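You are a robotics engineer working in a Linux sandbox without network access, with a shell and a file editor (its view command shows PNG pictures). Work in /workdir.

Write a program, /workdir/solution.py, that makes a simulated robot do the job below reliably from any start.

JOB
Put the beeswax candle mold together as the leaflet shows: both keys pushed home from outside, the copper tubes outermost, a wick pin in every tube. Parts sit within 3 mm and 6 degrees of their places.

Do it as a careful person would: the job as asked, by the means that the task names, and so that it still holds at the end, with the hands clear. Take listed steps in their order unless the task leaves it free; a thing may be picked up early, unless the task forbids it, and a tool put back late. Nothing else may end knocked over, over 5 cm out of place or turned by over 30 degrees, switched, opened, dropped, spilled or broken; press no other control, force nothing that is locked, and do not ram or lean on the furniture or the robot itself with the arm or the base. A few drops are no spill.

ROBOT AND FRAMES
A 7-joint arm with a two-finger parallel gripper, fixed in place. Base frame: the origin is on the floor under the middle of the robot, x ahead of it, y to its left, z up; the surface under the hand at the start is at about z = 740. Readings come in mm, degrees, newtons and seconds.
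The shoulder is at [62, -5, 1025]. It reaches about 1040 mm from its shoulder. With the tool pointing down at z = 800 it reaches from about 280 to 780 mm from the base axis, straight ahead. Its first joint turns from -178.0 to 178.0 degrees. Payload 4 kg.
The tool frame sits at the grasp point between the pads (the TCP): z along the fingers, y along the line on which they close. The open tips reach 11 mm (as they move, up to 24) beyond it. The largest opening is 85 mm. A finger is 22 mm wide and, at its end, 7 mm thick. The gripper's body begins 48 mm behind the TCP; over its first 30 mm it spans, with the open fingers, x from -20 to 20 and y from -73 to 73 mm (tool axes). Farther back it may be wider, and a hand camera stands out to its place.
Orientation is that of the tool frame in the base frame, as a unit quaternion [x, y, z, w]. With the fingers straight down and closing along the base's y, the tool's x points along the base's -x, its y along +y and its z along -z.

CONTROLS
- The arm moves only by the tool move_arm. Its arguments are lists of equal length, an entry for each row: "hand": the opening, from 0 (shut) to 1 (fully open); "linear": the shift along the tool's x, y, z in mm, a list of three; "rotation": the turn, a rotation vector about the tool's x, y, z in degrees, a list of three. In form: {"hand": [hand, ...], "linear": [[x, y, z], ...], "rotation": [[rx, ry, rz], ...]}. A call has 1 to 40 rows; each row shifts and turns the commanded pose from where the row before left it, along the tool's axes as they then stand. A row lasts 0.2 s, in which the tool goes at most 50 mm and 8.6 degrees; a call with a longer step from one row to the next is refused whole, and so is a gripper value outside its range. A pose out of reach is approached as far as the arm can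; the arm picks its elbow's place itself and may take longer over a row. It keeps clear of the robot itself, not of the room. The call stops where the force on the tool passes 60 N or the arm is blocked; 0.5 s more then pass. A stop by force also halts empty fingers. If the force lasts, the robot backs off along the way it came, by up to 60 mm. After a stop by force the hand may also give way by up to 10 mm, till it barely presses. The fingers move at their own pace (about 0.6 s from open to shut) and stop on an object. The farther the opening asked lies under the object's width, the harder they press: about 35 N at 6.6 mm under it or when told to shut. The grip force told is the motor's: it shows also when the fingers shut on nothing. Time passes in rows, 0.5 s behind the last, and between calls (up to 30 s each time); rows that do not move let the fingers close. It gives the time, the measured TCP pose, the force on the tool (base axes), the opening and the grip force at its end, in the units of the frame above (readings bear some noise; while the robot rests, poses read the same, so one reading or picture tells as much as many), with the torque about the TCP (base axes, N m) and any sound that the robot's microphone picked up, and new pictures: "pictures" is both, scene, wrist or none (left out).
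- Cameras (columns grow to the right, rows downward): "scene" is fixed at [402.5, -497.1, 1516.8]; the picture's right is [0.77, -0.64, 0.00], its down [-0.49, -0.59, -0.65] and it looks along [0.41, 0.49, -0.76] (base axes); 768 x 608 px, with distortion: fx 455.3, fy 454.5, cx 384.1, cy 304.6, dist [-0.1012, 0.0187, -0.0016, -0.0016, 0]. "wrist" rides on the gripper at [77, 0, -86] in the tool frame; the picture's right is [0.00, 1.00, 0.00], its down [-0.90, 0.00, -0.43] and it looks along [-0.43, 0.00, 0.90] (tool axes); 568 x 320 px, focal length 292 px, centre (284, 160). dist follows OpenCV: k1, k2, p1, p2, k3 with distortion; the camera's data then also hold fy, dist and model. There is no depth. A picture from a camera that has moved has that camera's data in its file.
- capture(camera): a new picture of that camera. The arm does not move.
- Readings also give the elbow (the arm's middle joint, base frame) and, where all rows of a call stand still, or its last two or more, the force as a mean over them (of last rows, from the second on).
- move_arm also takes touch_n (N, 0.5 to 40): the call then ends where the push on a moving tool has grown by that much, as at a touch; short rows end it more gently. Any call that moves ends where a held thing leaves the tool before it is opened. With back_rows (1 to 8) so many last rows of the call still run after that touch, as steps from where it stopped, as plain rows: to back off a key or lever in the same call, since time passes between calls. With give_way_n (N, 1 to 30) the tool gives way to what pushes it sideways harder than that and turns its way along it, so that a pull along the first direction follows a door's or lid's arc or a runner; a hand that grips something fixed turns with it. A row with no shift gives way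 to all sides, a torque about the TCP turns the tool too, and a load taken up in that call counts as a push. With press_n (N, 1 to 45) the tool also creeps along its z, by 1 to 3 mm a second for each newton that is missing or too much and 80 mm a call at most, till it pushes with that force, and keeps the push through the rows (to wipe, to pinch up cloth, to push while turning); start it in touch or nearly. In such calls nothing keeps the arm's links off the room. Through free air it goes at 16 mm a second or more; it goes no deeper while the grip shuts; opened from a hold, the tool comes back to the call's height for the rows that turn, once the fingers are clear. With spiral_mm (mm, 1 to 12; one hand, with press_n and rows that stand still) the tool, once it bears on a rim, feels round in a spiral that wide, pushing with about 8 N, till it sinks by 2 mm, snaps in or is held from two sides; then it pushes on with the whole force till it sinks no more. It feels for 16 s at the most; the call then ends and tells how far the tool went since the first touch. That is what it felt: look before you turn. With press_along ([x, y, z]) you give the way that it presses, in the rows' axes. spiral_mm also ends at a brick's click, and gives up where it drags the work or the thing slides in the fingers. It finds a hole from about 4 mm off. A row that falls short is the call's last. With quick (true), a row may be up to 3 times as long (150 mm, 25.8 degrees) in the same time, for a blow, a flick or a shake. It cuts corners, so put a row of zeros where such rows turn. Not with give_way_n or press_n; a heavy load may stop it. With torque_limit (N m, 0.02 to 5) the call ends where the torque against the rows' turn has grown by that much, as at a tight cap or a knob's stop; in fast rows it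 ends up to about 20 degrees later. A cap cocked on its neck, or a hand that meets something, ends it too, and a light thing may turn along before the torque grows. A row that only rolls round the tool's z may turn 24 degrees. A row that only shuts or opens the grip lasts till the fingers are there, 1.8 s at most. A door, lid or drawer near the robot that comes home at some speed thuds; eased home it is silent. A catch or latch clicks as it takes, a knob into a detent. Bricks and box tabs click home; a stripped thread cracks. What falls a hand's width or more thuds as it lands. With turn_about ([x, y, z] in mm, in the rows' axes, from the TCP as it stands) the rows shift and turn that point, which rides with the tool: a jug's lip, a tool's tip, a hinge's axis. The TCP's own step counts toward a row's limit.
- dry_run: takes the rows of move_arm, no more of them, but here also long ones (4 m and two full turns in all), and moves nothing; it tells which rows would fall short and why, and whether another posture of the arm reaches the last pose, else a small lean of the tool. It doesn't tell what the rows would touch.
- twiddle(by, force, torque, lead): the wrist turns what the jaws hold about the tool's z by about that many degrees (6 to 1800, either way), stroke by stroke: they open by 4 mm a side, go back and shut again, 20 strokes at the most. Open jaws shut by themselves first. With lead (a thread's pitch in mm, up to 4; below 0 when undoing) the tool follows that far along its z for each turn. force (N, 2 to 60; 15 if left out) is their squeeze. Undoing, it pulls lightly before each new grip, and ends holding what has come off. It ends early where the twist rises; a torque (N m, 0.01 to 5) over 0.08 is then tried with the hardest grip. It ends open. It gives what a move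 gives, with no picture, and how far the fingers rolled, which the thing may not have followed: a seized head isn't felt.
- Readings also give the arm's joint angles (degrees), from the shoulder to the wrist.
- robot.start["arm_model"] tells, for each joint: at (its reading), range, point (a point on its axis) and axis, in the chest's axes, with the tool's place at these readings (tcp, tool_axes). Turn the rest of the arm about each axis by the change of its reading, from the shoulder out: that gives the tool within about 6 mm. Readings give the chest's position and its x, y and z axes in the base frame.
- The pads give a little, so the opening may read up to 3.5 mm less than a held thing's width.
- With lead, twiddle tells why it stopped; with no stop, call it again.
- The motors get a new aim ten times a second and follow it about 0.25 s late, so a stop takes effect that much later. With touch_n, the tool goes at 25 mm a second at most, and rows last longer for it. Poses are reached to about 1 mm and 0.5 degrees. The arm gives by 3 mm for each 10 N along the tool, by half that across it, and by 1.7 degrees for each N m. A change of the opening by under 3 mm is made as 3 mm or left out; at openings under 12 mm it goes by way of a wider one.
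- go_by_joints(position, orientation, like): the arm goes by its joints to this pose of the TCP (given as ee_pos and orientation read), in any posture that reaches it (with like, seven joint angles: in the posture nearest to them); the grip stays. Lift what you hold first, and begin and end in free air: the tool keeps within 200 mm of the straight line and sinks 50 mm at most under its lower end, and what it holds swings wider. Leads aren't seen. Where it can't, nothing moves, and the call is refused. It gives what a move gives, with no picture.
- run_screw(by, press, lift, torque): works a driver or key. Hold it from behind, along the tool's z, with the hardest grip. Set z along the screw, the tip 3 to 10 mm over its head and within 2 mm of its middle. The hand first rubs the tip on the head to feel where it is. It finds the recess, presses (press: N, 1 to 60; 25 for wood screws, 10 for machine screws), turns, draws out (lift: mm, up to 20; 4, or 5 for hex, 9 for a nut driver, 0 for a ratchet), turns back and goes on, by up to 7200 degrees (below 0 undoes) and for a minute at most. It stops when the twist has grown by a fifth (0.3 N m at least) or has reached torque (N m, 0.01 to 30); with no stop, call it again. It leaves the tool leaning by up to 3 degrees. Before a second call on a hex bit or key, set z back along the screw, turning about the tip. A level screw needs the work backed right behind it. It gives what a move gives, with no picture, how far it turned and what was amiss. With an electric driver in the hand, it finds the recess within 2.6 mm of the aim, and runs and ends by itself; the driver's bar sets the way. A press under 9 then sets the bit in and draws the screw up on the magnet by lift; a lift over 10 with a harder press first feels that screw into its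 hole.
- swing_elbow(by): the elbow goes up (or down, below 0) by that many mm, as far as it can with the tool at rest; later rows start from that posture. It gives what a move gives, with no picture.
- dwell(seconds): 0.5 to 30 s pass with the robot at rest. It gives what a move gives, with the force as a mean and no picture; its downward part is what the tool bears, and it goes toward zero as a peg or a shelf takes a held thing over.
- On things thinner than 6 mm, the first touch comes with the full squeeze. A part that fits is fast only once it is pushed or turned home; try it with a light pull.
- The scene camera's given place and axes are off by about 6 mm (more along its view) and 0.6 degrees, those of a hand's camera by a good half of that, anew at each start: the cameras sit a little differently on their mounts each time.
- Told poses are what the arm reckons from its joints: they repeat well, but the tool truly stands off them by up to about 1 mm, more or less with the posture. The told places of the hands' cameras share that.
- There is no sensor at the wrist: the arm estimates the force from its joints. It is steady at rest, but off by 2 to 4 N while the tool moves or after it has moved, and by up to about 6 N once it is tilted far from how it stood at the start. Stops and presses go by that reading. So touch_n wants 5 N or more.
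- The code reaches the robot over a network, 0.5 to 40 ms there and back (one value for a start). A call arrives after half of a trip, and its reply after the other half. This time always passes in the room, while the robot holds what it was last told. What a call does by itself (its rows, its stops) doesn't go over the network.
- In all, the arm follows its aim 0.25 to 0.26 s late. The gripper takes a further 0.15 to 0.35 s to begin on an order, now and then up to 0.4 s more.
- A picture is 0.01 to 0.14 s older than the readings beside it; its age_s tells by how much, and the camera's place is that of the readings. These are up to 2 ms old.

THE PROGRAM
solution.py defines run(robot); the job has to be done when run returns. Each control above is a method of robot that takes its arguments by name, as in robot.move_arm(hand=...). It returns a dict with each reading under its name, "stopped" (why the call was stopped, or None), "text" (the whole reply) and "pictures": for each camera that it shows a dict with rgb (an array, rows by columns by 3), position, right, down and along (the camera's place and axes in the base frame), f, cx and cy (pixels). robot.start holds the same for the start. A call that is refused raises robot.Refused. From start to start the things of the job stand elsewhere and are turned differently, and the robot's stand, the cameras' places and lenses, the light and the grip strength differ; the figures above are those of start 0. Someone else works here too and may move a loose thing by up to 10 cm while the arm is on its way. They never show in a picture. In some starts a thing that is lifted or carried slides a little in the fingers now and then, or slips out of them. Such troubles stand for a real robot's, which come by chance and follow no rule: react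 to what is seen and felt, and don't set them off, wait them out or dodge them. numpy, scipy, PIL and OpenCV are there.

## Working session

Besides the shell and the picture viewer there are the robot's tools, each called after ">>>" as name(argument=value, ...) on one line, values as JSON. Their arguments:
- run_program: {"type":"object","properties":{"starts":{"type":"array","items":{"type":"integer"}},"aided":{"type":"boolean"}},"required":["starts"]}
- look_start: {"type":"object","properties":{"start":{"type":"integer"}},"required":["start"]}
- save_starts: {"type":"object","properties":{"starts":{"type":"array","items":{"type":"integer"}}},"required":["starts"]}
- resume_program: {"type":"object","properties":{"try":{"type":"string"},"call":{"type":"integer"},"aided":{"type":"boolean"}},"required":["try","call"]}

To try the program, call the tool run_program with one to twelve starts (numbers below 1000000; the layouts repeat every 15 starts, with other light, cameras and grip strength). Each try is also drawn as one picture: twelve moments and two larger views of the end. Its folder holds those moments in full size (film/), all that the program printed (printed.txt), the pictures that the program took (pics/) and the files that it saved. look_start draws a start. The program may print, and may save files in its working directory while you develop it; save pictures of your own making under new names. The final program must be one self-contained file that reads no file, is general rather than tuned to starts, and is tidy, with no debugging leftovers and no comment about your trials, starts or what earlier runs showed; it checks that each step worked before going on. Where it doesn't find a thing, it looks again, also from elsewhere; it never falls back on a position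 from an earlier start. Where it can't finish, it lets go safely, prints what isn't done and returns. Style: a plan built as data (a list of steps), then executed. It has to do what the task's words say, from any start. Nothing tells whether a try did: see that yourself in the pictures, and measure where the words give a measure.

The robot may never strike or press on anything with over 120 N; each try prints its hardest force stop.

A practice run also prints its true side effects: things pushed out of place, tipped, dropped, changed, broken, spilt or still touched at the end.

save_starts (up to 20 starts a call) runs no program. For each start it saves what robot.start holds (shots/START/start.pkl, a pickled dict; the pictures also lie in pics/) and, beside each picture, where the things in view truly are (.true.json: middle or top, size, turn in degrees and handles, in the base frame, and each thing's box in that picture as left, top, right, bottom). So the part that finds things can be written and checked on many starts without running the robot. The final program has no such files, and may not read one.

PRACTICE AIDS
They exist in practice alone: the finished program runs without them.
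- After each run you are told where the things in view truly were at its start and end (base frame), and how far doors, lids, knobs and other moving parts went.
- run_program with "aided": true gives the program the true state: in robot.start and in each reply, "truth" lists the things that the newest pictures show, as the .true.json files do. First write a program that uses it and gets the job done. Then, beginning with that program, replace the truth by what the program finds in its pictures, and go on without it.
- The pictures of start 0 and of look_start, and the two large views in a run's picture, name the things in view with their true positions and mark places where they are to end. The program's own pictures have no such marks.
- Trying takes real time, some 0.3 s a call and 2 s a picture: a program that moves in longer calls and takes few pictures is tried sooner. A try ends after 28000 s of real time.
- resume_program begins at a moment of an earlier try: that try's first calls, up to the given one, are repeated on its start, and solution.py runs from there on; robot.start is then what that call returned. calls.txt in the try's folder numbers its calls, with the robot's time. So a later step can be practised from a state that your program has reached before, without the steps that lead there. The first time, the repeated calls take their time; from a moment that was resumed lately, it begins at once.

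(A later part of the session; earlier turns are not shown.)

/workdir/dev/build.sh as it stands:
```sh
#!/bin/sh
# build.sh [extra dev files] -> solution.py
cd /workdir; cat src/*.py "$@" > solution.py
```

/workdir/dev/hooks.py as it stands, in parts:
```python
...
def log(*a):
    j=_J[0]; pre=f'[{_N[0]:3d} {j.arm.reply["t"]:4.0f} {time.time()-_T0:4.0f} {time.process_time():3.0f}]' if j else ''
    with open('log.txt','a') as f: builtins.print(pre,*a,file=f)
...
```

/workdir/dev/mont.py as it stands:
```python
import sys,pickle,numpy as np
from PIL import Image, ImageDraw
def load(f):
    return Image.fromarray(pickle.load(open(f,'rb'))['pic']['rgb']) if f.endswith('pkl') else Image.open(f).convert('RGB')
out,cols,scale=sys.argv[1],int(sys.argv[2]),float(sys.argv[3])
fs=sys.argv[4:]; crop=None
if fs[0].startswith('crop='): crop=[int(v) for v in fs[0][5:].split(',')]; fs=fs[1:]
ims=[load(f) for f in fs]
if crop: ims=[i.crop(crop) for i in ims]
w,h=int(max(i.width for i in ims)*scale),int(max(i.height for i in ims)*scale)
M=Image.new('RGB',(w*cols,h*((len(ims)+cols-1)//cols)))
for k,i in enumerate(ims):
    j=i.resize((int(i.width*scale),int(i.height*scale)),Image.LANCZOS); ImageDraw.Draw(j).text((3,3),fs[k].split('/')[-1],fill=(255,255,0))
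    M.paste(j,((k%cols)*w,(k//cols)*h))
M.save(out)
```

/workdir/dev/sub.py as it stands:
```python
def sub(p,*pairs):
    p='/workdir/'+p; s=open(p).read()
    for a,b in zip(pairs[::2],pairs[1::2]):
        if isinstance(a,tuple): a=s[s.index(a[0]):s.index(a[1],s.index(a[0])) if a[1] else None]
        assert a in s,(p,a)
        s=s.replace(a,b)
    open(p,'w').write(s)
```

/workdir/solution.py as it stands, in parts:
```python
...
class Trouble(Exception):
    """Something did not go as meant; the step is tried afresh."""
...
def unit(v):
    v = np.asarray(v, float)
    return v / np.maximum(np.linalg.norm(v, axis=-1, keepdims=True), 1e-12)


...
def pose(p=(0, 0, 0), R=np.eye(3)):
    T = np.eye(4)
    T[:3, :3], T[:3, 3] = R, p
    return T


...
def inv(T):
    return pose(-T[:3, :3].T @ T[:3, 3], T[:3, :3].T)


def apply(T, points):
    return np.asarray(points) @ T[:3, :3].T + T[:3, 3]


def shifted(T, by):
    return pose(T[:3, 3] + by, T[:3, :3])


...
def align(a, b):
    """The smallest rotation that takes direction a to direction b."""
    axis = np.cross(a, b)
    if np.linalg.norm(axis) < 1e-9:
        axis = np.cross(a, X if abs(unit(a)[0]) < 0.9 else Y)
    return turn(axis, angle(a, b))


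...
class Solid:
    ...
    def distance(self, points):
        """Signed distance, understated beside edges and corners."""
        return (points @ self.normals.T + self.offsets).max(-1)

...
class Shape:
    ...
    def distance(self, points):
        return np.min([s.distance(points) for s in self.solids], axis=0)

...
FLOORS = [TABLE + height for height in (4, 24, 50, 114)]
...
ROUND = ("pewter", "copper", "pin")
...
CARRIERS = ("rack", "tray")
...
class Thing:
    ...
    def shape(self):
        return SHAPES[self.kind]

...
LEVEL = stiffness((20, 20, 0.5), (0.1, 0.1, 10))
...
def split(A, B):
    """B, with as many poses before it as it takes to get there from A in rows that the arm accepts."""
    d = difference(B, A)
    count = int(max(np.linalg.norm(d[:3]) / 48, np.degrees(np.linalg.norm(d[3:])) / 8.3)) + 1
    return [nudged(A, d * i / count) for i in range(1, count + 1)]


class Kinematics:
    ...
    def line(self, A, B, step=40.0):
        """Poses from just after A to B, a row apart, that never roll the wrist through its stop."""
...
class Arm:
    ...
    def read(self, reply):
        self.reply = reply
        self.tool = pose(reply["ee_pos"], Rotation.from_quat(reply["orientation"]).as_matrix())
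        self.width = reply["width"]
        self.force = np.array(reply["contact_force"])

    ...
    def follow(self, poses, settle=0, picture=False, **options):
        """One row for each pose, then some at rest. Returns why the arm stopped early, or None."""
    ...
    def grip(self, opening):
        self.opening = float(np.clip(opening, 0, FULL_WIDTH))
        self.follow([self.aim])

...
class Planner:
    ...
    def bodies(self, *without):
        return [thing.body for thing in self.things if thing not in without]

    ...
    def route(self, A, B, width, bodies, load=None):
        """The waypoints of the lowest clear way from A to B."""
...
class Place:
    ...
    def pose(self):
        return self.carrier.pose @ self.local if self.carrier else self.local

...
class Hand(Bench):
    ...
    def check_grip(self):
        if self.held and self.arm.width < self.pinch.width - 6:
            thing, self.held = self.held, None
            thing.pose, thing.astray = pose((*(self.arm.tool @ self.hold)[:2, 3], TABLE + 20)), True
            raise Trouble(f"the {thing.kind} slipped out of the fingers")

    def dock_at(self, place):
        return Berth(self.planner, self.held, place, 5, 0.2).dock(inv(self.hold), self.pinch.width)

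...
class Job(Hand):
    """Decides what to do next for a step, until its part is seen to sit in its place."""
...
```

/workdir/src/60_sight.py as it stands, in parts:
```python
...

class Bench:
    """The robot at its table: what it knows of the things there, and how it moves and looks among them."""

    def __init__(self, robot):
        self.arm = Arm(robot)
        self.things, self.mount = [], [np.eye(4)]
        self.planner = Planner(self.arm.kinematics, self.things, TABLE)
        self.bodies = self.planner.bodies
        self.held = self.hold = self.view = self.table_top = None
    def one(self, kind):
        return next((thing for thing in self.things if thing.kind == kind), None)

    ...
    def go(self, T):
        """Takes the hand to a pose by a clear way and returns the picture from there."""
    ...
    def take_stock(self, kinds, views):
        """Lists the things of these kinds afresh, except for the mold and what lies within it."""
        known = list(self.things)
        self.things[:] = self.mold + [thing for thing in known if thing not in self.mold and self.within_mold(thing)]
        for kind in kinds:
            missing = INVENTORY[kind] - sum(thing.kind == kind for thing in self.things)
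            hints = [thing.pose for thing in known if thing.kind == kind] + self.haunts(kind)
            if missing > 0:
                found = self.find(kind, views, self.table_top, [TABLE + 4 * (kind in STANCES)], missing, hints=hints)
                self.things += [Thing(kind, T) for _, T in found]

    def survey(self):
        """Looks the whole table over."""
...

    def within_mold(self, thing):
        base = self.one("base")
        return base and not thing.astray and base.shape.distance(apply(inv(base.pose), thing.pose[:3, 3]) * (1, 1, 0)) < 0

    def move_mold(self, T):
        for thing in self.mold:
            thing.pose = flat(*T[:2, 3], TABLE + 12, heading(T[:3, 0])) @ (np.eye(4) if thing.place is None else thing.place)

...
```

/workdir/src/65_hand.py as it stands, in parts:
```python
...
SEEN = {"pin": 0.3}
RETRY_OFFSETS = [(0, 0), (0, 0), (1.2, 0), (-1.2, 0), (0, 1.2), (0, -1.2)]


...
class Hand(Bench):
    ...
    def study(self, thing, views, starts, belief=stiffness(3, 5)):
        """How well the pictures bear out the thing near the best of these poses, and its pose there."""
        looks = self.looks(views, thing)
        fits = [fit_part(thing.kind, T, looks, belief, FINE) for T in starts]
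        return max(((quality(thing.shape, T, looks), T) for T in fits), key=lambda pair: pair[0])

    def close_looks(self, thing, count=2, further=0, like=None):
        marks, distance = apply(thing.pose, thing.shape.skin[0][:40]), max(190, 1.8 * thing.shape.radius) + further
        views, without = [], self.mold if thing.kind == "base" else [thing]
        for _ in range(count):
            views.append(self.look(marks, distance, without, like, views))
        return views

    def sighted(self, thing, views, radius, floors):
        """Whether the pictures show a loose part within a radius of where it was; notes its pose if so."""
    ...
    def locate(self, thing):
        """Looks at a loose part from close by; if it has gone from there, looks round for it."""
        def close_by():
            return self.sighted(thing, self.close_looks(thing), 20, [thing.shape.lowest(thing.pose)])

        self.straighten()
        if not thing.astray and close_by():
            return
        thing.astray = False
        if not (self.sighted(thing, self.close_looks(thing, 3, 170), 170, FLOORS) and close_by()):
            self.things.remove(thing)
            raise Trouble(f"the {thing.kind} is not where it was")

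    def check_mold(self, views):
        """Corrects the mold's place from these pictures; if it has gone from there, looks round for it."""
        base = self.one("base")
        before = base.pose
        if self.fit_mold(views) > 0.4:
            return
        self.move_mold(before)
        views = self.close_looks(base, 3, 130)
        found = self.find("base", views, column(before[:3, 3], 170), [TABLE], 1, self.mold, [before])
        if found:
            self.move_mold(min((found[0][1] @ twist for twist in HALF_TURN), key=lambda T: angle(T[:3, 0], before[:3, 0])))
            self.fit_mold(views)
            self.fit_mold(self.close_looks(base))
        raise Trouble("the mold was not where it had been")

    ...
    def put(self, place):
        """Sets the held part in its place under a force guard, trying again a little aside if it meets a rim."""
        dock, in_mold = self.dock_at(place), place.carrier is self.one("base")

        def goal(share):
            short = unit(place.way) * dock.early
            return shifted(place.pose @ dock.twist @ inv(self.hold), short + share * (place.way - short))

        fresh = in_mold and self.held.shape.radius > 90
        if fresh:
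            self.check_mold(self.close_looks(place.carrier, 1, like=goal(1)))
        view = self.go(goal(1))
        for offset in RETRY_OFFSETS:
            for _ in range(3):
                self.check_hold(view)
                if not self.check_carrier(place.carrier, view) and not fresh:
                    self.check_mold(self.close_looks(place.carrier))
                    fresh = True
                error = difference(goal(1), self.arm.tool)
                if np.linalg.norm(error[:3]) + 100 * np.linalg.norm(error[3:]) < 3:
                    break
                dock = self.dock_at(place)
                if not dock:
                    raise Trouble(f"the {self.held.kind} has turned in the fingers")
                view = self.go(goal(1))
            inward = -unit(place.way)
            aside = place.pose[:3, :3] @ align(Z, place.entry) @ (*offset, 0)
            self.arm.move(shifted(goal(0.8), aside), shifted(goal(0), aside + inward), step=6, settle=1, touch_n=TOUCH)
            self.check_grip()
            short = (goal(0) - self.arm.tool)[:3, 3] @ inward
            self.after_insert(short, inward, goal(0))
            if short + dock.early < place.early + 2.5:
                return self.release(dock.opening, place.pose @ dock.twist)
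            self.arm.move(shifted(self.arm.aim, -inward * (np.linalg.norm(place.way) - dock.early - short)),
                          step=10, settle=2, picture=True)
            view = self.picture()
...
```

```bash
cd /workdir; grep -v "  mold\|  hold" runs/019_start65/log.txt | cut -c1-190 | head -150
```

```text
[  0 1564 1330   1] ===== wick pin 6
[  2 1573 1341   4]   study pin 0.01 [ 0.2 -0.   1.3] [ 2.2  0.8 -1. ]
[  2 1573 1342   4]   study pin 0.01 [ 0.2 -0.4  1.5] [ 3.   2.4 -2.6]
[  5 1583 1350   5]   study pin 0.01 [-0.5  0.5 -0.1] [ 1.9 -1.2  0. ]
[  5 1583 1353   7]   study pin 0.46 [-30.5  73.1  48. ] [-101.9   85.3  109.6]
[  7 1590 1359   7]   study pin 0.34 [-0.4  0.2 -1.1] [-0.   0.   0.2]
[  7 1590 1360   8]   study pin 0.34 [-0.7  0.3 -1.3] [-0.   0.   0.4]
[  7 1590 1360   8] locate pin [ 542.  -265.3  802.6] up [  0.   0. 100.] moved 130.3 q 0.34
[  7 1590 1360   9] pick pin cost 0.3 at (0, 0, 48) w14.8 tilt 0 open 35 room 44 to base [478.7 185.7 834.5]
[  9 1596 1364   9]   study pin 0.37 [-0.4  0.2  0. ] [ 0. -0.  0.]
[ 12 1601 1370   9] put cost 0.2 tilt 0 open 35 early 0 room 39 on base
[ 15 1613 1388  10]    reply stopped in row 18: the force on the tool changed by as much as was asked; the commanded pose now lies on the row's line, as far along as the tool got |  F [ 0.7 
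[ 15 1613 1388  10]   insert short 15.1 F [ 0.7 -1.3  1.7] [  0.1   0.4 -15.1] [-0.2  0.  -0. ]
[ 17 1621 1399  10]   ROD [ 2.4  0.  -0.1] [-0.  3. -0.]
[ 21 1644 1428  12]   insert short -0.7 F [-0.6  0.6  2.8] [0.4 1.  0.7] [-0.3 -0.1 -0.2]
[ 25 1651 1435  12]   study pin 0.63 [0.3 0.8 0.9] [-0.   0.  -0.6]
[ 25 1651 1435  12] SEATED pin 0.63 [0.1 1.  0.9] 0.0 -0.5
[ 25 1651 1435  12] ===== last check
[ 29 1664 1447  13]   study key 0.84 [-0.3  1.1 -0.1] [-0.8  0.6  0. ]
[ 29 1664 1447  13] SEATED key 0.84 [-0.3  1.1 -0.1] 1.0 0.0
[ 29 1664 1447  13]   study key 0.76 [ 0.8 -0.5 -0.1] [ 0.  -0.5  0.6]
[ 29 1664 1447  13] SEATED key 0.76 [ 0.8 -0.5 -0.1] 0.8 0.6
[ 29 1664 1447  13]   study copper 0.17 [ 2.3 -0.8  6.6] [-0.6 -2.   0.3]
[ 29 1664 1447  13] NOT SEATED copper 0.17 [ 2.3 -0.8  6.6] 2.1 0.3
[ 31 1669 1452  14]   study copper 0.16 [-2.3  0.1  4.7] [-0.5  2.3 -0.2]
[ 31 1669 1452  14] NOT SEATED copper 0.16 [ 0.  -0.7 11.3] 1.1 0.1
[ 31 1669 1452  14] PRINT tube 1: not in its place any more
[ 31 1669 1452  14]   study pewter 0.78 [1.2 0.3 0.3] [ 0.3  0.1 -0.6]
[ 31 1669 1452  14] SEATED pewter 0.78 [1.2 0.3 0.3] 0.3 -0.6
[ 31 1669 1452  14]   study pewter 0.8 [0.6 0.2 0.3] [ 0.2  0.2 -0.2]
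[ 31 1669 1452  14] SEATED pewter 0.8 [0.6 0.2 0.3] 0.2 -0.2
[ 31 1669 1452  14]   study pewter 0.8 [0.9 0.8 0.1] [0.1 0.4 0.4]
[ 31 1669 1452  14] SEATED pewter 0.8 [0.9 0.8 0.1] 0.4 0.4
[ 31 1669 1452  14]   study pewter 0.77 [-0.6  0.1  0.1] [0.1 0.  0.1]
[ 31 1669 1452  14] SEATED pewter 0.77 [-0.6  0.1  0.1] 0.1 0.1
[ 31 1669 1452  14]   study copper 0.7 [0.8 0.9 0.3] [ 0.9 -0.2 -0.1]
[ 31 1669 1452  14] SEATED copper 0.7 [0.8 0.9 0.3] 1.0 -0.1
[ 31 1669 1452  14]   study pin 0.02 [-0.4 -0.  -0.8] [ 0. -0. -0.]
[ 31 1669 1452  14] NOT SEATED pin 0.02 [-0.4 -0.  -0.8] 0.0 -0.0
[ 33 1675 1457  15]   study pin 0.02 [-0.3 -0.5  4.9] [0. 0. 0.]
[ 33 1675 1457  15] NOT SEATED pin 0.02 [-0.7 -0.5  4.1] 0.0 -0.0
[ 33 1675 1457  15] PRINT wick pin 1: not in its place any more
[ 33 1675 1457  15]   study pin 0.03 [-0.2  0.3 -1.1] [-0.   0.   0.1]
[ 33 1675 1457  15] NOT SEATED pin 0.03 [-0.2  0.3 -1.1] 0.0 0.1
[ 35 1680 1462  16]   study pin 0.02 [-0.8  0.   6.1] [ 0.  -0.   0.1]
[ 35 1680 1462  16] NOT SEATED pin 0.02 [-1.   0.3  4.9] 0.0 0.2
[ 35 1680 1462  16] PRINT wick pin 2: not in its place any more
[ 35 1680 1462  16]   study pin 0.03 [ 0.2 -0.   5.1] [-0.  -0.  -0.1]
[ 35 1680 1462  16] NOT SEATED pin 0.03 [ 0.2 -0.   5.1] 0.0 -0.1
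[ 37 1685 1466  16]   study pin 0.02 [-0.5  0.3 -6.8] [0.  0.  0.1]
[ 37 1685 1466  16] NOT SEATED pin 0.02 [-0.3  0.3 -1.7] 0.0 -0.0
[ 37 1685 1466  16] PRINT wick pin 3: not in its place any more
[ 37 1685 1467  16]   study pin 0.03 [ 0.1  0.2 11. ] [ 0.   0.  -0.2]
[ 37 1685 1467  16] NOT SEATED pin 0.03 [ 0.1  0.2 11. ] 0.0 -0.2
[ 39 1690 1471  17]   study pin 0.02 [-0.1 -0.4  1.3] [-0.  -0.   0.2]
[ 39 1690 1471  17] NOT SEATED pin 0.02 [-0.1 -0.2 12.3] 0.0 -0.0
[ 39 1690 1471  17] PRINT wick pin 4: not in its place any more
[ 39 1690 1471  17]   study pin 0.68 [-0.2 -0.5 -0.2] [-0.  -0.  -0.9]
[ 39 1690 1471  17] SEATED pin 0.68 [-0.2 -0.5 -0.2] 0.0 -0.9
[ 39 1690 1471  17]   study pin 0.63 [ 0.3  0.7 -0.2] [ 0.   0.  -0.3]
[ 39 1690 1471  17] SEATED pin 0.63 [ 0.3  0.7 -0.2] 0.0 -0.3
[ 39 1690 1471  17] ===== tube 1
[ 41 1695 1476  17]   study copper 0.23 [-0.3  0.2 -0.1] [0.1 0.4 0. ]
[ 41 1695 1477  19]   study copper 0.36 [-29.6 -11.3 -38.6] [ -10.7 -121.6 -102.3]
[ 44 1707 1487  19]   study copper 0.15 [-0.4  0.3 -0.7] [ 0.5  1.5 -0. ]
[ 44 1707 1492  24]   study copper 0.55 [ 27.5  22.8 -23.9] [  -4.  -123.7 -105. ]
[ 46 1724 1504  25]   study copper 0.17 [ 2.9 -2.6  8.1] [-5.9 -1.1  2.1]
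[ 46 1724 1505  26]   study copper 0.28 [  6.8 -18.6 -19.4] [ 12.6   3.  178.4]
[ 46 1724 1505  26] PRINT tube 1: the copper is not where it was
[ 71 1807 1599  54] survey [ 2.2  0.1 -6.7] [0.3 0.  0.2] {}
[ 73 1834 1621  57]   study copper 0.75 [ 0.4  0.  -1. ] [-1.   0.4  0.5]
[ 73 1834 1621  57] locate copper [ 345.3 -272.7  750. ] up [-90.  44.   7.] moved 1.2 q 0.75
[ 73 1834 1624  60] pick copper cost 8.4 at (0, 0, 47) w28.4 tilt 18 open 48 room 10 to rack [ 396.9 -237.4  802.1]
[ 75 1842 1630  61]   study copper 0.67 [-0.1  0.1  0. ] [-0.  -0.1  0.1]
[ 78 1848 1637  61] put cost 6.4 tilt 76 open 48 early 0 room 30 on rack
[ 79 1855 1649  61]   study rack 0.51 [-0.1 -0.7 -0.1] [ 0.  -0.  -0.1]
[ 80 1857 1653  61]    reply stopped in row 7: the force on the tool changed by as much as was asked; the commanded pose now lies on the row's line, as far along as the tool got |  F [ 5.1  
[ 80 1857 1653  61]   insert short 21.1 F [ 5.1  0.9 -3.3] [-20.8   0.3  -3.6] [-0.2 -0.1 -0.1]
[ 81 1859 1656  61]   study rack 0.54 [-0.1  0.  -0. ] [-0. -0.  0.]
[ 82 1861 1659  61]    reply stopped in row 7: the force on the tool changed by as much as was asked; the commanded pose now lies on the row's line, as far along as the tool got |  F [ 4.1  
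[ 82 1861 1659  61]   insert short 21.5 F [ 4.1  0.6 -2.4] [-20.9   0.4  -4.8] [-0.2 -0.5 -0.2]
[ 83 1862 1662  62]   study rack 0.53 [-0.2 -0.1 -0.1] [ 0. -0.  0.]
[ 84 1864 1665  62]    reply stopped in row 7: the force on the tool changed by as much as was asked; the commanded pose now lies on the row's line, as far along as the tool got |  F [ 3.2  
[ 84 1864 1665  62]   insert short 21.4 F [ 3.2  2.5 -2.2] [-21.2  -0.3  -3.6] [ 0.3 -0.2  0.1]
[ 85 1866 1668  62]   study rack 0.58 [0.2 0.1 0. ] [-0. -0. -0.]
[ 86 1868 1672  62]    reply stopped in row 7: the force on the tool changed by as much as was asked; the commanded pose now lies on the row's line, as far along as the tool got |  F [ 5.3  
[ 86 1868 1672  62]   insert short 21.9 F [ 5.3  2.4 -2.6] [-21.2   0.2  -5.5] [-0.1 -0.2 -0.3]
[ 87 1870 1675  62]   study rack 0.51 [-0.1  0.1 -0. ] [-0. -0. -0.]
[ 88 1871 1677  62]   study rack 0.53 [ 0.1  0.1 -0. ] [ 0.  0. -0.]
[ 89 1874 1681  62]    reply stopped in row 7: the force on the tool changed by as much as was asked; the commanded pose now lies on the row's line, as far along as the tool got |  F [ 7.   
[ 89 1874 1681  62]   insert short 21.5 F [ 7.   0.3 -2.5] [-21.    1.   -4.7] [ 0.2 -0.2 -0.3]
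[ 90 1875 1684  62]   study rack 0.59 [0.2 0.1 0. ] [-0.  0. -0.]
[ 91 1877 1687  62]    reply stopped in row 7: the force on the tool changed by as much as was asked; the commanded pose now lies on the row's line, as far along as the tool got |  F [ 6.3  
[ 91 1877 1687  62]   insert short 21.4 F [ 6.3  1.2 -3.3] [-20.5  -0.7  -5.9] [-0.1 -0.5  0.5]
[ 92 1879 1690  62] PRINT tube 1: the copper does not go in
[ 93 1880 1692  62] SET ASIDE
[ 93 1880 1692  62] put cost 6.0 tilt 73 open 48 early 0 room 29 on rack
[ 94 1882 1695  63]   study rack 0.57 [-0.2 -0.  -0. ] [-0.  0.  0.]
[ 95 1884 1698  63]    reply stopped in row 7: the force on the tool changed by as much as was asked; the commanded pose now lies on the row's line, as far along as the tool got |  F [ 4.4  
[ 95 1884 1698  63]   insert short 21.3 F [ 4.4  3.  -2.5] [-20.5   0.1  -5.6] [-0.2 -0.2 -0.1]
[ 96 1886 1701  63]   study rack 0.57 [0.2 0.1 0.1] [-0. -0. -0.]
[ 97 1888 1705  63]    reply stopped in row 7: the force on the tool changed by as much as was asked; the commanded pose now lies on the row's line, as far along as the tool got |  F [ 3.7  
[ 97 1888 1705  63]   insert short 21.7 F [ 3.7  1.1 -3.6] [-20.8   0.2  -6.2] [ 0.3 -0.3  0.1]
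[ 98 1889 1708  63]   study rack 0.56 [-0.  -0.1 -0. ] [-0.  0. -0.]
[ 99 1891 1712  63]    reply stopped in row 7: the force on the tool changed by as much as was asked; the commanded pose now lies on the row's line, as far along as the tool got |  F [ 4.3  
[ 99 1891 1712  63]   insert short 21.4 F [ 4.3  3.1 -2.4] [-21.   -0.6  -4.6] [-0.3  0.2  0.2]
[100 1893 1715  63]   study rack 0.53 [ 0.1 -0.1  0. ] [-0.  0.  0.]
[101 1895 1718  63]    reply stopped in row 7: the force on the tool changed by as much as was asked; the commanded pose now lies on the row's line, as far along as the tool got |  F [ 6.   
[101 1895 1718  63]   insert short 21.6 F [ 6.   1.3 -2.3] [-20.7   0.8  -6.3] [ 0.4 -0.6 -0.5]
[102 1896 1721  63]   study rack 0.55 [-0.3 -0.2 -0.1] [ 0. -0.  0.]
[103 1898 1725  63]   study rack 0.54 [ 0.3 -0.   0. ] [-0.  0. -0.]
[104 1901 1728  63]    reply stopped in row 7: the force on the tool changed by as much as was asked; the commanded pose now lies on the row's line, as far along as the tool got |  F [ 3.   
[104 1901 1728  63]   insert short 21.3 F [ 3.   1.5 -2.7] [-20.7   0.7  -5.3] [ 0.  -0.2 -0.1]
[105 1902 1731  64]   study rack 0.52 [-0.2  0.2 -0. ] [0. 0. 0.]
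[106 1904 1734  64]    reply stopped in row 7: the force on the tool changed by as much as was asked; the commanded pose now lies on the row's line, as far along as the tool got |  F [ 3.7  
[106 1904 1734  64]   insert short 21.2 F [ 3.7  2.7 -2.7] [-20.3  -0.4  -6.2] [-0.4 -0.4  0.2]
[109 1916 1752  64]    reply stopped in row 25: the force on the tool changed by as much as was asked; the commanded pose now lies on the row's line, as far along as the tool got |  F [ 2.4 
[114 1930 1765  64]   study copper 0.52 [-2.2 -2.9  0.1] [-2.2  1.5 -0.7]
[114 1930 1768  67]   study copper 0.81 [-3.1 -3.8 -1.5] [  0.1  -0.8 -28.9]
[116 1938 1775  68]   study copper 0.76 [-1.   0.6  0.1] [ 0.5  0.5 -2.9]
[116 1938 1775  68] locate copper [536.3  16.1 794. ] up [ -0.  -0. 100.] moved 5.7 q 0.76
[116 1938 1776  68] pick copper cost 0.4 at (0, 0, 47) w28.4 tilt 0 open 48 room 36 to base [450.4 341.9 812.5]
[118 1944 1780  68]   study copper 0.66 [-0.1 -0.3 -0. ] [-0.2  0.1 -0. ]
[121 1949 1787  69] put cost 0.3 tilt 0 open 48 early 0 room 43 on base
[123 1961 1805  70]   insert short 0.5 F [-0.7  0.3  3.3] [ 0.   0.3 -0.5] [ 0.1 -0.   0.1]
[127 1969 1815  70]   study copper 0.68 [-0.5  0.2  1.2] [0.3 0.7 0.4]
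[127 1969 1815  70] SEATED copper 0.68 [-0.4  0.4  1.2] 0.7 0.2
[127 1969 1815  70] ===== wick pin 1
[129 1974 1821  71]   study pin 0.02 [-0.9 -0.2 -0.4] [-0.  -0.   0.1]
[129 1974 1822  72]   study pin 0.02 [-1.3 -0.6 -0.8] [ 0.  -0.   0.2]
[132 1987 1833  73]   study pin 0.03 [-0.1  1.2 -0.3] [-0. -0. -0.]
[132 1987 1837  77]   study pin 0.03 [-0.5  1.7 -0.5] [ 0. -0. -0.]
[132 1987 1837  77] PRINT wick pin 1: the pin is not where it was
[136 2000 1848  78]   study pin 0.02 [0.7 0.3 0. ] [ 0.   0.  -0.1]
[136 2000 1849  79]   study pin 0.02 [0.9 0.6 0.7] [-0.   0.  -0.2]
[139 2010 1858  79]   study pin 0.03 [-0.2  1.3  0.3] [-0.   0.  -0.1]
[139 2010 1862  83]   study pin 0.03 [0.3 1.9 0. ] [ 0.   0.  -0.1]
[139 2010 1862  83] PRINT wick pin 1: the pin is not where it was
[143 2023 1873  84]   study pin 0.02 [-0.9 -0.5 -1.1] [ 0. -0. -0.]
[143 2023 1874  85]   study pin 0.02 [-1.3 -0.7 -1.6] [ 0.   0.  -0.1]
[146 2035 1885  86]   study pin 0.04 [ 0.   0.1 -1.6] [ 0.  -0.  -0.1]
[146 2035 1888  90]   study pin 0.26 [ 29.4 -51.3  38.5] [ 68.  103.2 -98.5]
[146 2035 1888  90] PRINT wick pin 1: the pin is not where it was
[148 2041 1893  90] WOUND [-77.8, 35.2, -84.2, 108.3, -16.0, 53.0, 51.9]
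[152 2053 1904  91]   study pin 0.02 [0.  0.1 1.3] [ 0.  -0.  -0.1]
[152 2053 1905  92]   study pin 0.02 [0.5 0.1 2.3] [-0.  -0.  -0.2]
[155 2062 1913  92]   study pin 0.03 [ 0.1  0.9 -1. ] [0. 0. 0.]
[155 2062 1917  96]   study pin 0.24 [ 26.5 -80.8  29.9] [103.1 -23.3   7.5]
[155 2062 1917  96] PRINT wick pin 1: the pin is not where it was
[179 2145 2011 123] survey [ 2.2 -0.  -6.7] [ 0.3 -0.   0.2] {}
```

View /workdir/runs/019_start65/film.png

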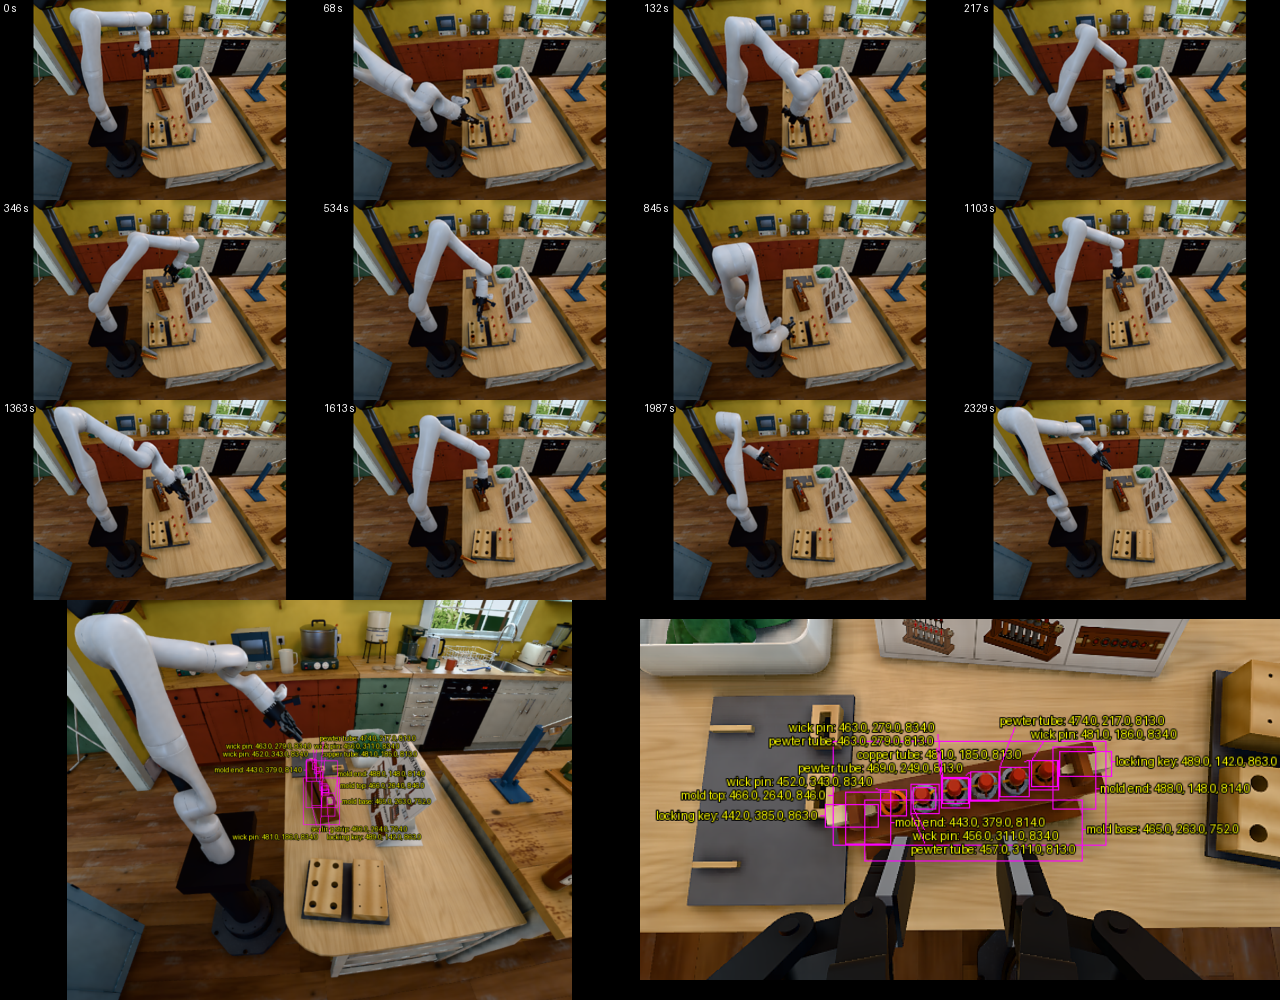

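```bash
cd /workdir; grep -n "  hold" runs/019_start65/log.txt | sed -n '5,14p' | cut -c1-150; ls runs/019_start65/o0[78]*; python dev/mont.py v/a.png 2 0.6 runs/019_start65/o078_hold.jpg runs/019_start65/o079_hold.jpg runs/019_start65/o081_hold.jpg runs/019_start65/o085_hold.jpg; sed -n '150,400p' <(grep -v "  mold\|  hold" runs/019_start65/log.txt) | grep -v study | cut -c1-170
```

```text
23:[ 20 1640 1422  12]   hold [10] [0.  0.3 0. ] [-0.2 -0.   0. ] w 14.8
88:[ 78 1848 1637  61]   hold [50, 54, 51, 51, 57] [-0.5 -0.   2.1] [ 0.   1.  -0.1] w 28.0
90:[ 79 1855 1649  61]   hold [57, 65, 65, 61, 13] [-0.7 -0.8 -0. ] [ 0.  -0.1 -0.2] w 28.0
94:[ 81 1859 1655  61]   hold [67, 67, 67, 66, 55] [-0.4  0.2  0. ] [-0.   0.2  0.1] w 27.6
98:[ 83 1862 1662  62]   hold [69, 68, 68, 67, 68] [-0.1  0.   0.2] [-0.  -0.2  0.1] w 27.6
102:[ 85 1866 1668  62]   hold [66, 66, 66, 66, 65] [-0.7 -0.   0.8] [-0.  -0.7  0. ] w 27.6
106:[ 87 1870 1675  62]   hold [66, 66, 66, 66, 41] [0.2 0.4 0.7] [-0.1 -0.8  0.3] w 27.6
108:[ 88 1871 1677  62]   hold [65, 65, 65, 62, 65] [-0.2  0.1  1. ] [-0.  -1.2  0. ] w 27.6
112:[ 90 1875 1683  62]   hold [66, 65, 64, 65, 16] [-0.1 -0.1 -0.1] [ 0.   0.1 -0.1] w 27.6
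119:[ 94 1882 1695  62]   hold [66, 64, 58, 64, 56] [0.  0.1 0.4] [-0.  -0.4  0.1] w 27.6
runs/019_start65/o078_hold.jpg
runs/019_start65/o079_hold.jpg
runs/019_start65/o081_hold.jpg
runs/019_start65/o083_hold.jpg
runs/019_start65/o085_hold.jpg
runs/019_start65/o087_hold.jpg
runs/019_start65/o088_hold.jpg
[179 2145 2011 123] survey [ 2.2 -0.  -6.7] [ 0.3 -0.   0.2] {}
[181 2168 2028 124] locate pin [ 560.2 -128.   803.3] up [ -0.  -0. 100.] moved 0.4 q 0.47
[181 2168 2029 124] pick pin cost 0.2 at (0, 0, 48) w14.8 tilt 0 open 35 room 41 to base [450.3 341.9 834.5]
[186 2181 2042 124] put cost 0.2 tilt 0 open 35 early 0 room 45 on base
[188 2192 2057 125]   insert short 1.0 F [-0.5  0.6  4.7] [ 0.   1.7 -1. ] [-0.2  0.1  0.1]
[192 2198 2066 125] SEATED pin 0.55 [1.4 0.3 1.2] 0.0 -0.2
[192 2198 2066 125] ===== wick pin 2
[194 2206 2074 127] locate pin [ 547.6 -196.7  803. ] up [ -0.  -0. 100.] moved 1.9 q 0.47
[194 2206 2075 127] pick pin cost 0.2 at (0, 0, 48) w14.8 tilt 0 open 35 room 42 to base [456.7 310.7 834.5]
[199 2219 2088 127] put cost 0.2 tilt 0 open 35 early 0 room 43 on base
[201 2230 2104 128]   insert short 0.2 F [0.  0.1 3.2] [ 0.1  0.2 -0.2] [ 0.1 -0.4 -0.3]
[205 2236 2112 128] SEATED pin 0.54 [-0.  -0.1  1.3] 0.0 0.1
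[205 2236 2112 128] ===== wick pin 3
[207 2244 2120 130] locate pin [ 623.8 -141.7  803.5] up [  0.   0. 100.] moved 4.4 q 0.5
[207 2244 2120 130] pick pin cost 0.2 at (0, 0, 48) w14.8 tilt 0 open 35 room 48 to base [463.  279.5 834.5]
[212 2256 2134 130] put cost 0.2 tilt 1 open 35 early 0 room 42 on base
[214 2267 2149 131]   insert short 0.8 F [-1.3  0.8  4.9] [-0.2  1.  -0.8] [-0.  -0.  -0.2]
[218 2275 2158 131] SEATED pin 0.56 [1.3 0.4 0.2] 0.0 -0.4
[218 2275 2158 131] ===== wick pin 4
[220 2282 2165 133] locate pin [ 611.9 -204.8  803. ] up [  0.   0. 100.] moved 1.2 q 0.48
[220 2282 2166 133] pick pin cost 0.2 at (0, 0, 48) w14.8 tilt 0 open 35 room 47 to base [468.9 247.4 834.5]
[225 2294 2179 133] put cost 0.2 tilt 0 open 35 early 0 room 42 on base
[227 2305 2196 133]   insert short 0.2 F [-1.2  0.7  3.7] [ 0.1  1.2 -0.2] [-0.2 -0.2  0.4]
[231 2313 2205 134] SEATED pin 0.54 [0.8 0.5 0.6] 0.0 -0.6
[231 2313 2205 134] ===== last check
[235 2327 2219 135] SEATED key 0.8 [-0.3  1.2 -0.1] 1.1 0.1
[235 2327 2219 135] SEATED key 0.75 [ 0.7 -0.5  0.2] 0.8 0.6
[235 2327 2219 135] SEATED copper 0.68 [ 0.6 -0.   0.5] 0.1 -1.1
[235 2327 2219 135] SEATED pewter 0.74 [0.5 0.6 0.4] 0.4 -0.7
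[235 2327 2219 135] SEATED pewter 0.74 [0.7 0.1 0.3] 0.3 0.5
[235 2327 2219 136] SEATED pewter 0.76 [0.9 0.8 0.4] 0.3 0.5
[235 2327 2219 136] SEATED pewter 0.76 [-0.7  0.   0.5] 0.2 -0.4
[235 2327 2219 136] SEATED copper 0.71 [0.3 0.4 0.8] 0.5 1.5
[235 2327 2219 136] SEATED pin 0.55 [1.3 0.6 0.2] 0.0 -0.3
[235 2327 2219 136] SEATED pin 0.55 [0.1 0.4 0.2] 0.0 0.3
[235 2327 2219 136] SEATED pin 0.61 [1.2 0.1 0.4] 0.0 -0.9
[235 2327 2219 136] SEATED pin 0.65 [0.5 0.1 0.3] 0.0 -0.8
[235 2327 2219 136] SEATED pin 0.66 [-0.3 -0.7  0.2] 0.0 -0.7
[235 2327 2220 136] SEATED pin 0.64 [0.2 0.6 0.1] 0.0 -0.3
[236 2329 2222 136] PRINT The mold is assembled.
```

View /workdir/v/a.png

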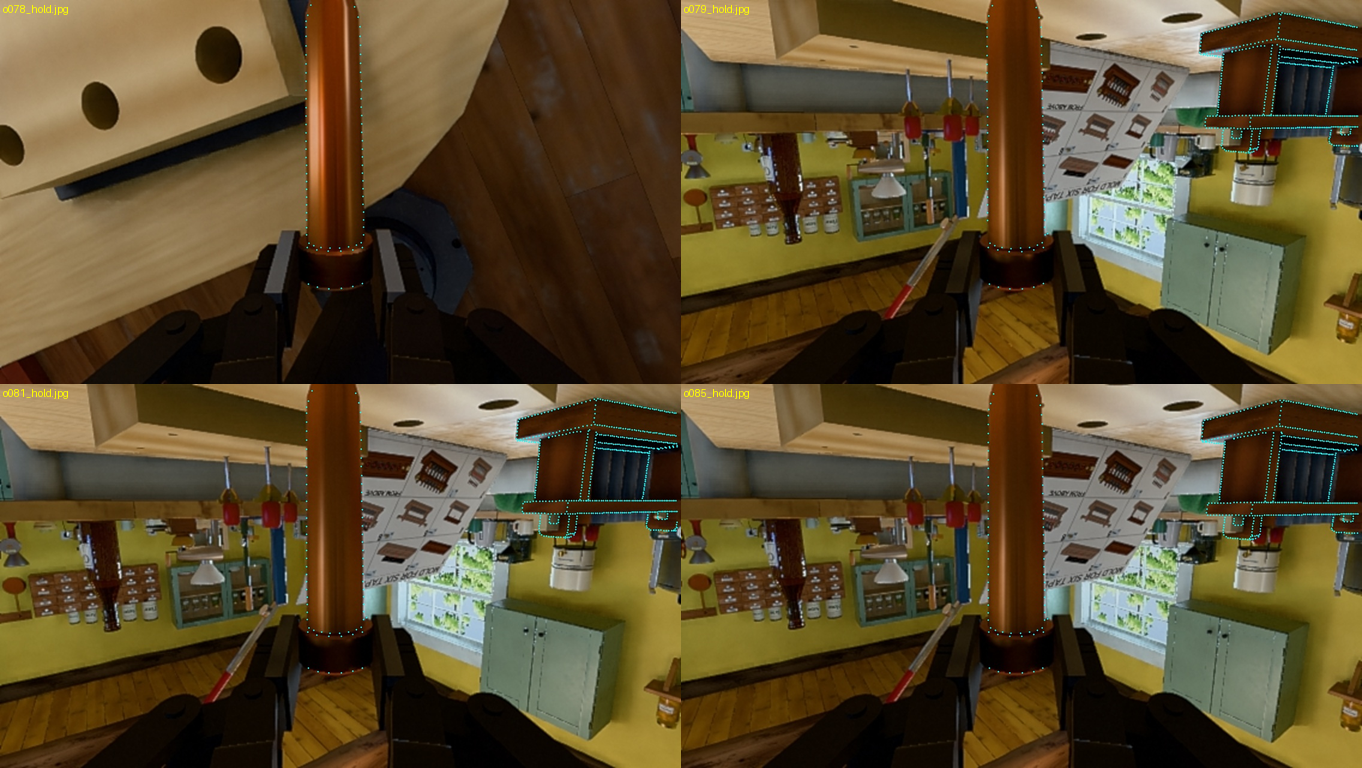

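```bash
cd /workdir; ls runs/019_start65/film runs/018_start65/film | tr '\n' ' '; F=runs/019_start65/film; G=runs/018_start65/film; python dev/mont.py v/a.png 4 1.25 crop=310,170,570,520 $F/00* $F/05* $F/06* $F/07* $F/08* $F/09* $G/05* $G/11*
```

```text
runs/018_start65/film: 00_0s.png 01_68s.png 02_193s.png 03_306s.png 04_481s.png 05_945s.png 06_1164s.png 07_1598s.png 08_1981s.png 09_2448s.png 10_3340s.png 11_3535s.png  runs/019_start65/film: 00_0s.png 01_68s.png 02_132s.png 03_217s.png 04_346s.png 05_534s.png 06_845s.png 07_1103s.png 08_1363s.png 09_1613s.png 10_1987s.png 11_2329s.png 
```

View /workdir/v/a.png

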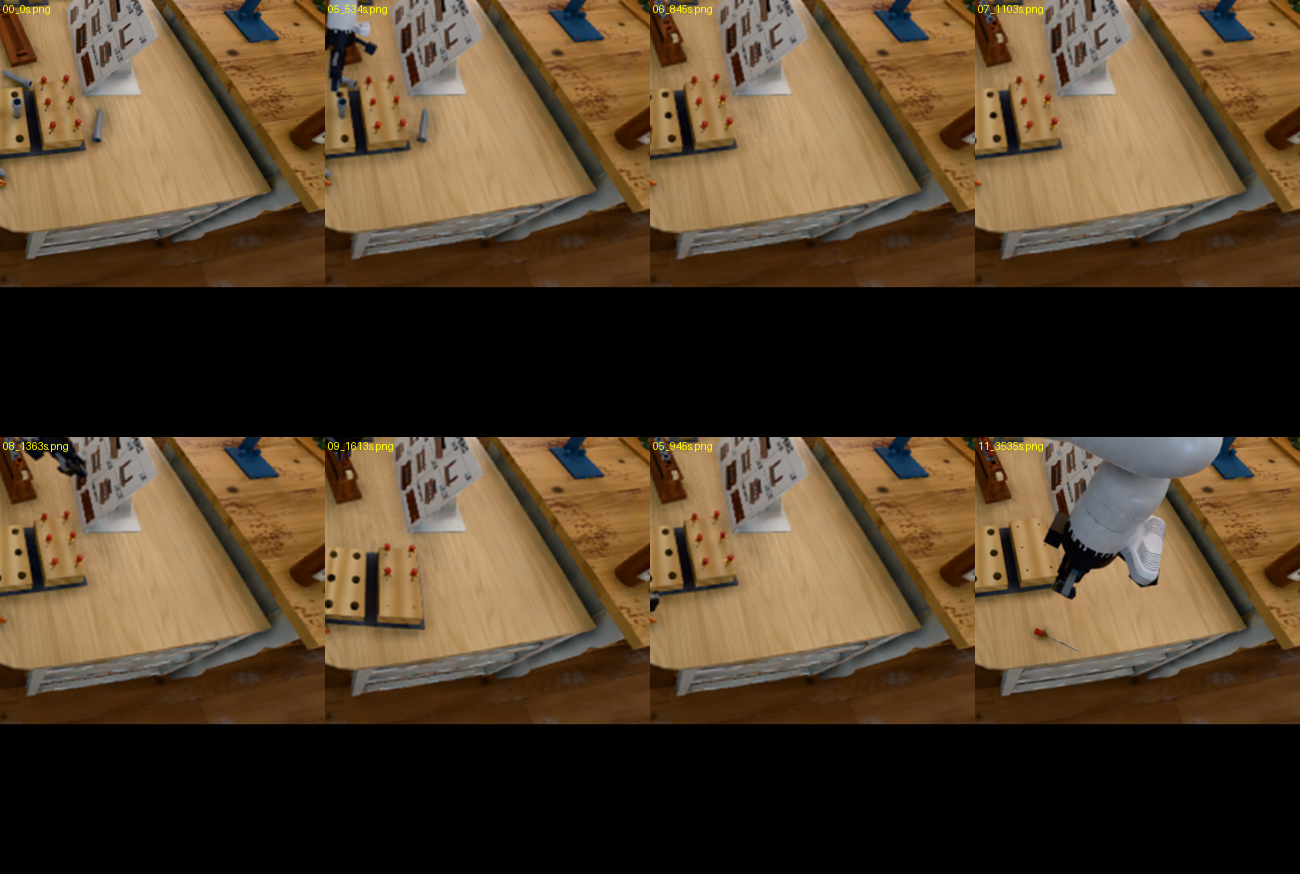

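```bash
cd /workdir; python - <<'E'
exec(open('dev/sub.py').read())
sub('src/65_hand.py',
'''RETRY_OFFSETS = [(0, 0), (0, 0), (1.2, 0), (-1.2, 0), (0, 1.2), (0, -1.2)]
''','''RETRY_OFFSETS = [(0, 0), (0, 0), (1.2, 0), (-1.2, 0), (0, 1.2), (0, -1.2)]  # across and along the pads' closing line
ROUND_OFFSETS = [(0, 0), (0, 0), (3, 0), (-3, 0), (6, 0), (-6, 0), (0, 2.5), (0, -2.5)]
''',
('''        thing.astray = False
        if not (self.sighted(thing, self.close_looks(thing, 3, 170)''','    def check_mold'),
'''        carriers = [other for other in filter(None, map(self.one, CARRIERS)) if over(other, thing) and not thing.astray]
        thing.astray, views = False, self.close_looks(thing, 3, 170)
        if any(self.study(carrier, views, [carrier.pose], LEVEL)[0] < 0.45 for carrier in carriers):
            self.survey()
            raise Trouble(f"the {carriers[0].kind} was not where it had been")
        if not (self.sighted(thing, views, 170, FLOORS) and close_by()):
            self.things.remove(thing)
            raise Trouble(f"the {thing.kind} is not where it was")

''',
'''        fresh = in_mold and self.held.shape.radius > 90
        if fresh:
            self.check_mold(self.close_looks(place.carrier, 1, like=goal(1)))
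        view = self.go(goal(1))
        for offset in RETRY_OFFSETS:
''','''        fresh = in_mold and self.held.shape.radius > 90
        if fresh:
            self.check_mold(self.close_looks(place.carrier, 1, like=goal(1)))
        elif place.carrier and not in_mold:
            place.carrier.pose = self.study(place.carrier, self.close_looks(place.carrier), [place.carrier.pose], LEVEL)[1]
        view = self.go(goal(1))
        for across, along in ROUND_OFFSETS if self.held.kind in ROUND else RETRY_OFFSETS:
''',
'''            aside = place.pose[:3, :3] @ align(Z, place.entry) @ (*offset, 0)
''','''            sideways = unit(np.cross(self.arm.aim[:3, 1], inward))
            aside = across * sideways + along * np.cross(inward, sideways)
''')
sub('src/60_sight.py',
'''thing not in self.mold and self.within_mold(thing)]''','''thing not in self.mold and not thing.astray
                                      and over(self.one("base"), thing)]''',
('    def within_mold','    def move_mold'),'',
'''class Bench:''','''def over(support, thing):
    """Whether a thing is above the footprint of a flat support."""
    return support is not None and support.shape.distance(apply(inv(support.pose), thing.pose[:3, 3]) * (1, 1, 0) + Z) < 0


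class Bench:''')
E
sed -n '/def locate/,/def check_mold/p' src/65_hand.py; rm dev/resume.txt; sh dev/build.sh dev/hooks.py; python -c "import ast;ast.parse(open('solution.py').read())"; python -m pyflakes solution.py 2>/dev/null | head
```

```text
    def locate(self, thing):
        """Looks at a loose part from close by; if it has gone from there, looks round for it."""
        def close_by():
            return self.sighted(thing, self.close_looks(thing), 20, [thing.shape.lowest(thing.pose)])

        self.straighten()
        if not thing.astray and close_by():
            return
        carriers = [other for other in filter(None, map(self.one, CARRIERS)) if over(other, thing) and not thing.astray]
        thing.astray, views = False, self.close_looks(thing, 3, 170)
        if any(self.study(carrier, views, [carrier.pose], LEVEL)[0] < 0.45 for carrier in carriers):
            self.survey()
            raise Trouble(f"the {carriers[0].kind} was not where it had been")
        if not (self.sighted(thing, views, 170, FLOORS) and close_by()):
            self.things.remove(thing)
            raise Trouble(f"the {thing.kind} is not where it was")

    def check_mold(self, views):
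```

```bash
cd /workdir; cat > dev/stress.py <<'E'


# ---- dev stress: lets chosen parts fall half way to their place
_DROPS={k:int(n) for k,n in (w.split(':') for w in open('/workdir/dev/stress.txt').read().split())}; _SEEN=Counter(); _deliver=Job.deliver
def _dropping(self,*places):
    k=self.held.kind; _SEEN[k]+=1
    if _DROPS.get(k)==_SEEN[k]:
        place=next((p for p in places if self.dock_at(p)),None)
        if place:
            B=shifted(place.pose@self.dock_at(place).twist@inv(self.hold),place.way); A=self.arm.aim
            wp=self.planner.route(A,B,self.arm.width,self.bodies(self.held),self.load)
            P=[T for a,b in zip([A]+wp,wp) for T in self.arm.kinematics.line(a,b,30)]
            u=np.random.default_rng(int(abs(A[0,3]*100))).uniform(.3,.8)
            self.arm.follow(P[:max(1,int(u*len(P)))]); log('STRESS DROP',k,self.arm.tool[:3,3]); w=self.arm.opening
            self.arm.grip(w+22); self.arm.grip(w); self.check_grip()
    return _deliver(self,*places)
Job.deliver=_dropping
E
echo "pin:2" > dev/stress.txt; cat dev/build.sh; sh dev/build.sh dev/hooks.py dev/stress.py; tail -3 solution.py
```

```text
#!/bin/sh
# build.sh [extra dev files] -> solution.py
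cd /workdir; cat src/*.py "$@" > solution.py
            self.arm.grip(w+22); self.arm.grip(w); self.check_grip()
    return _deliver(self,*places)
Job.deliver=_dropping
```

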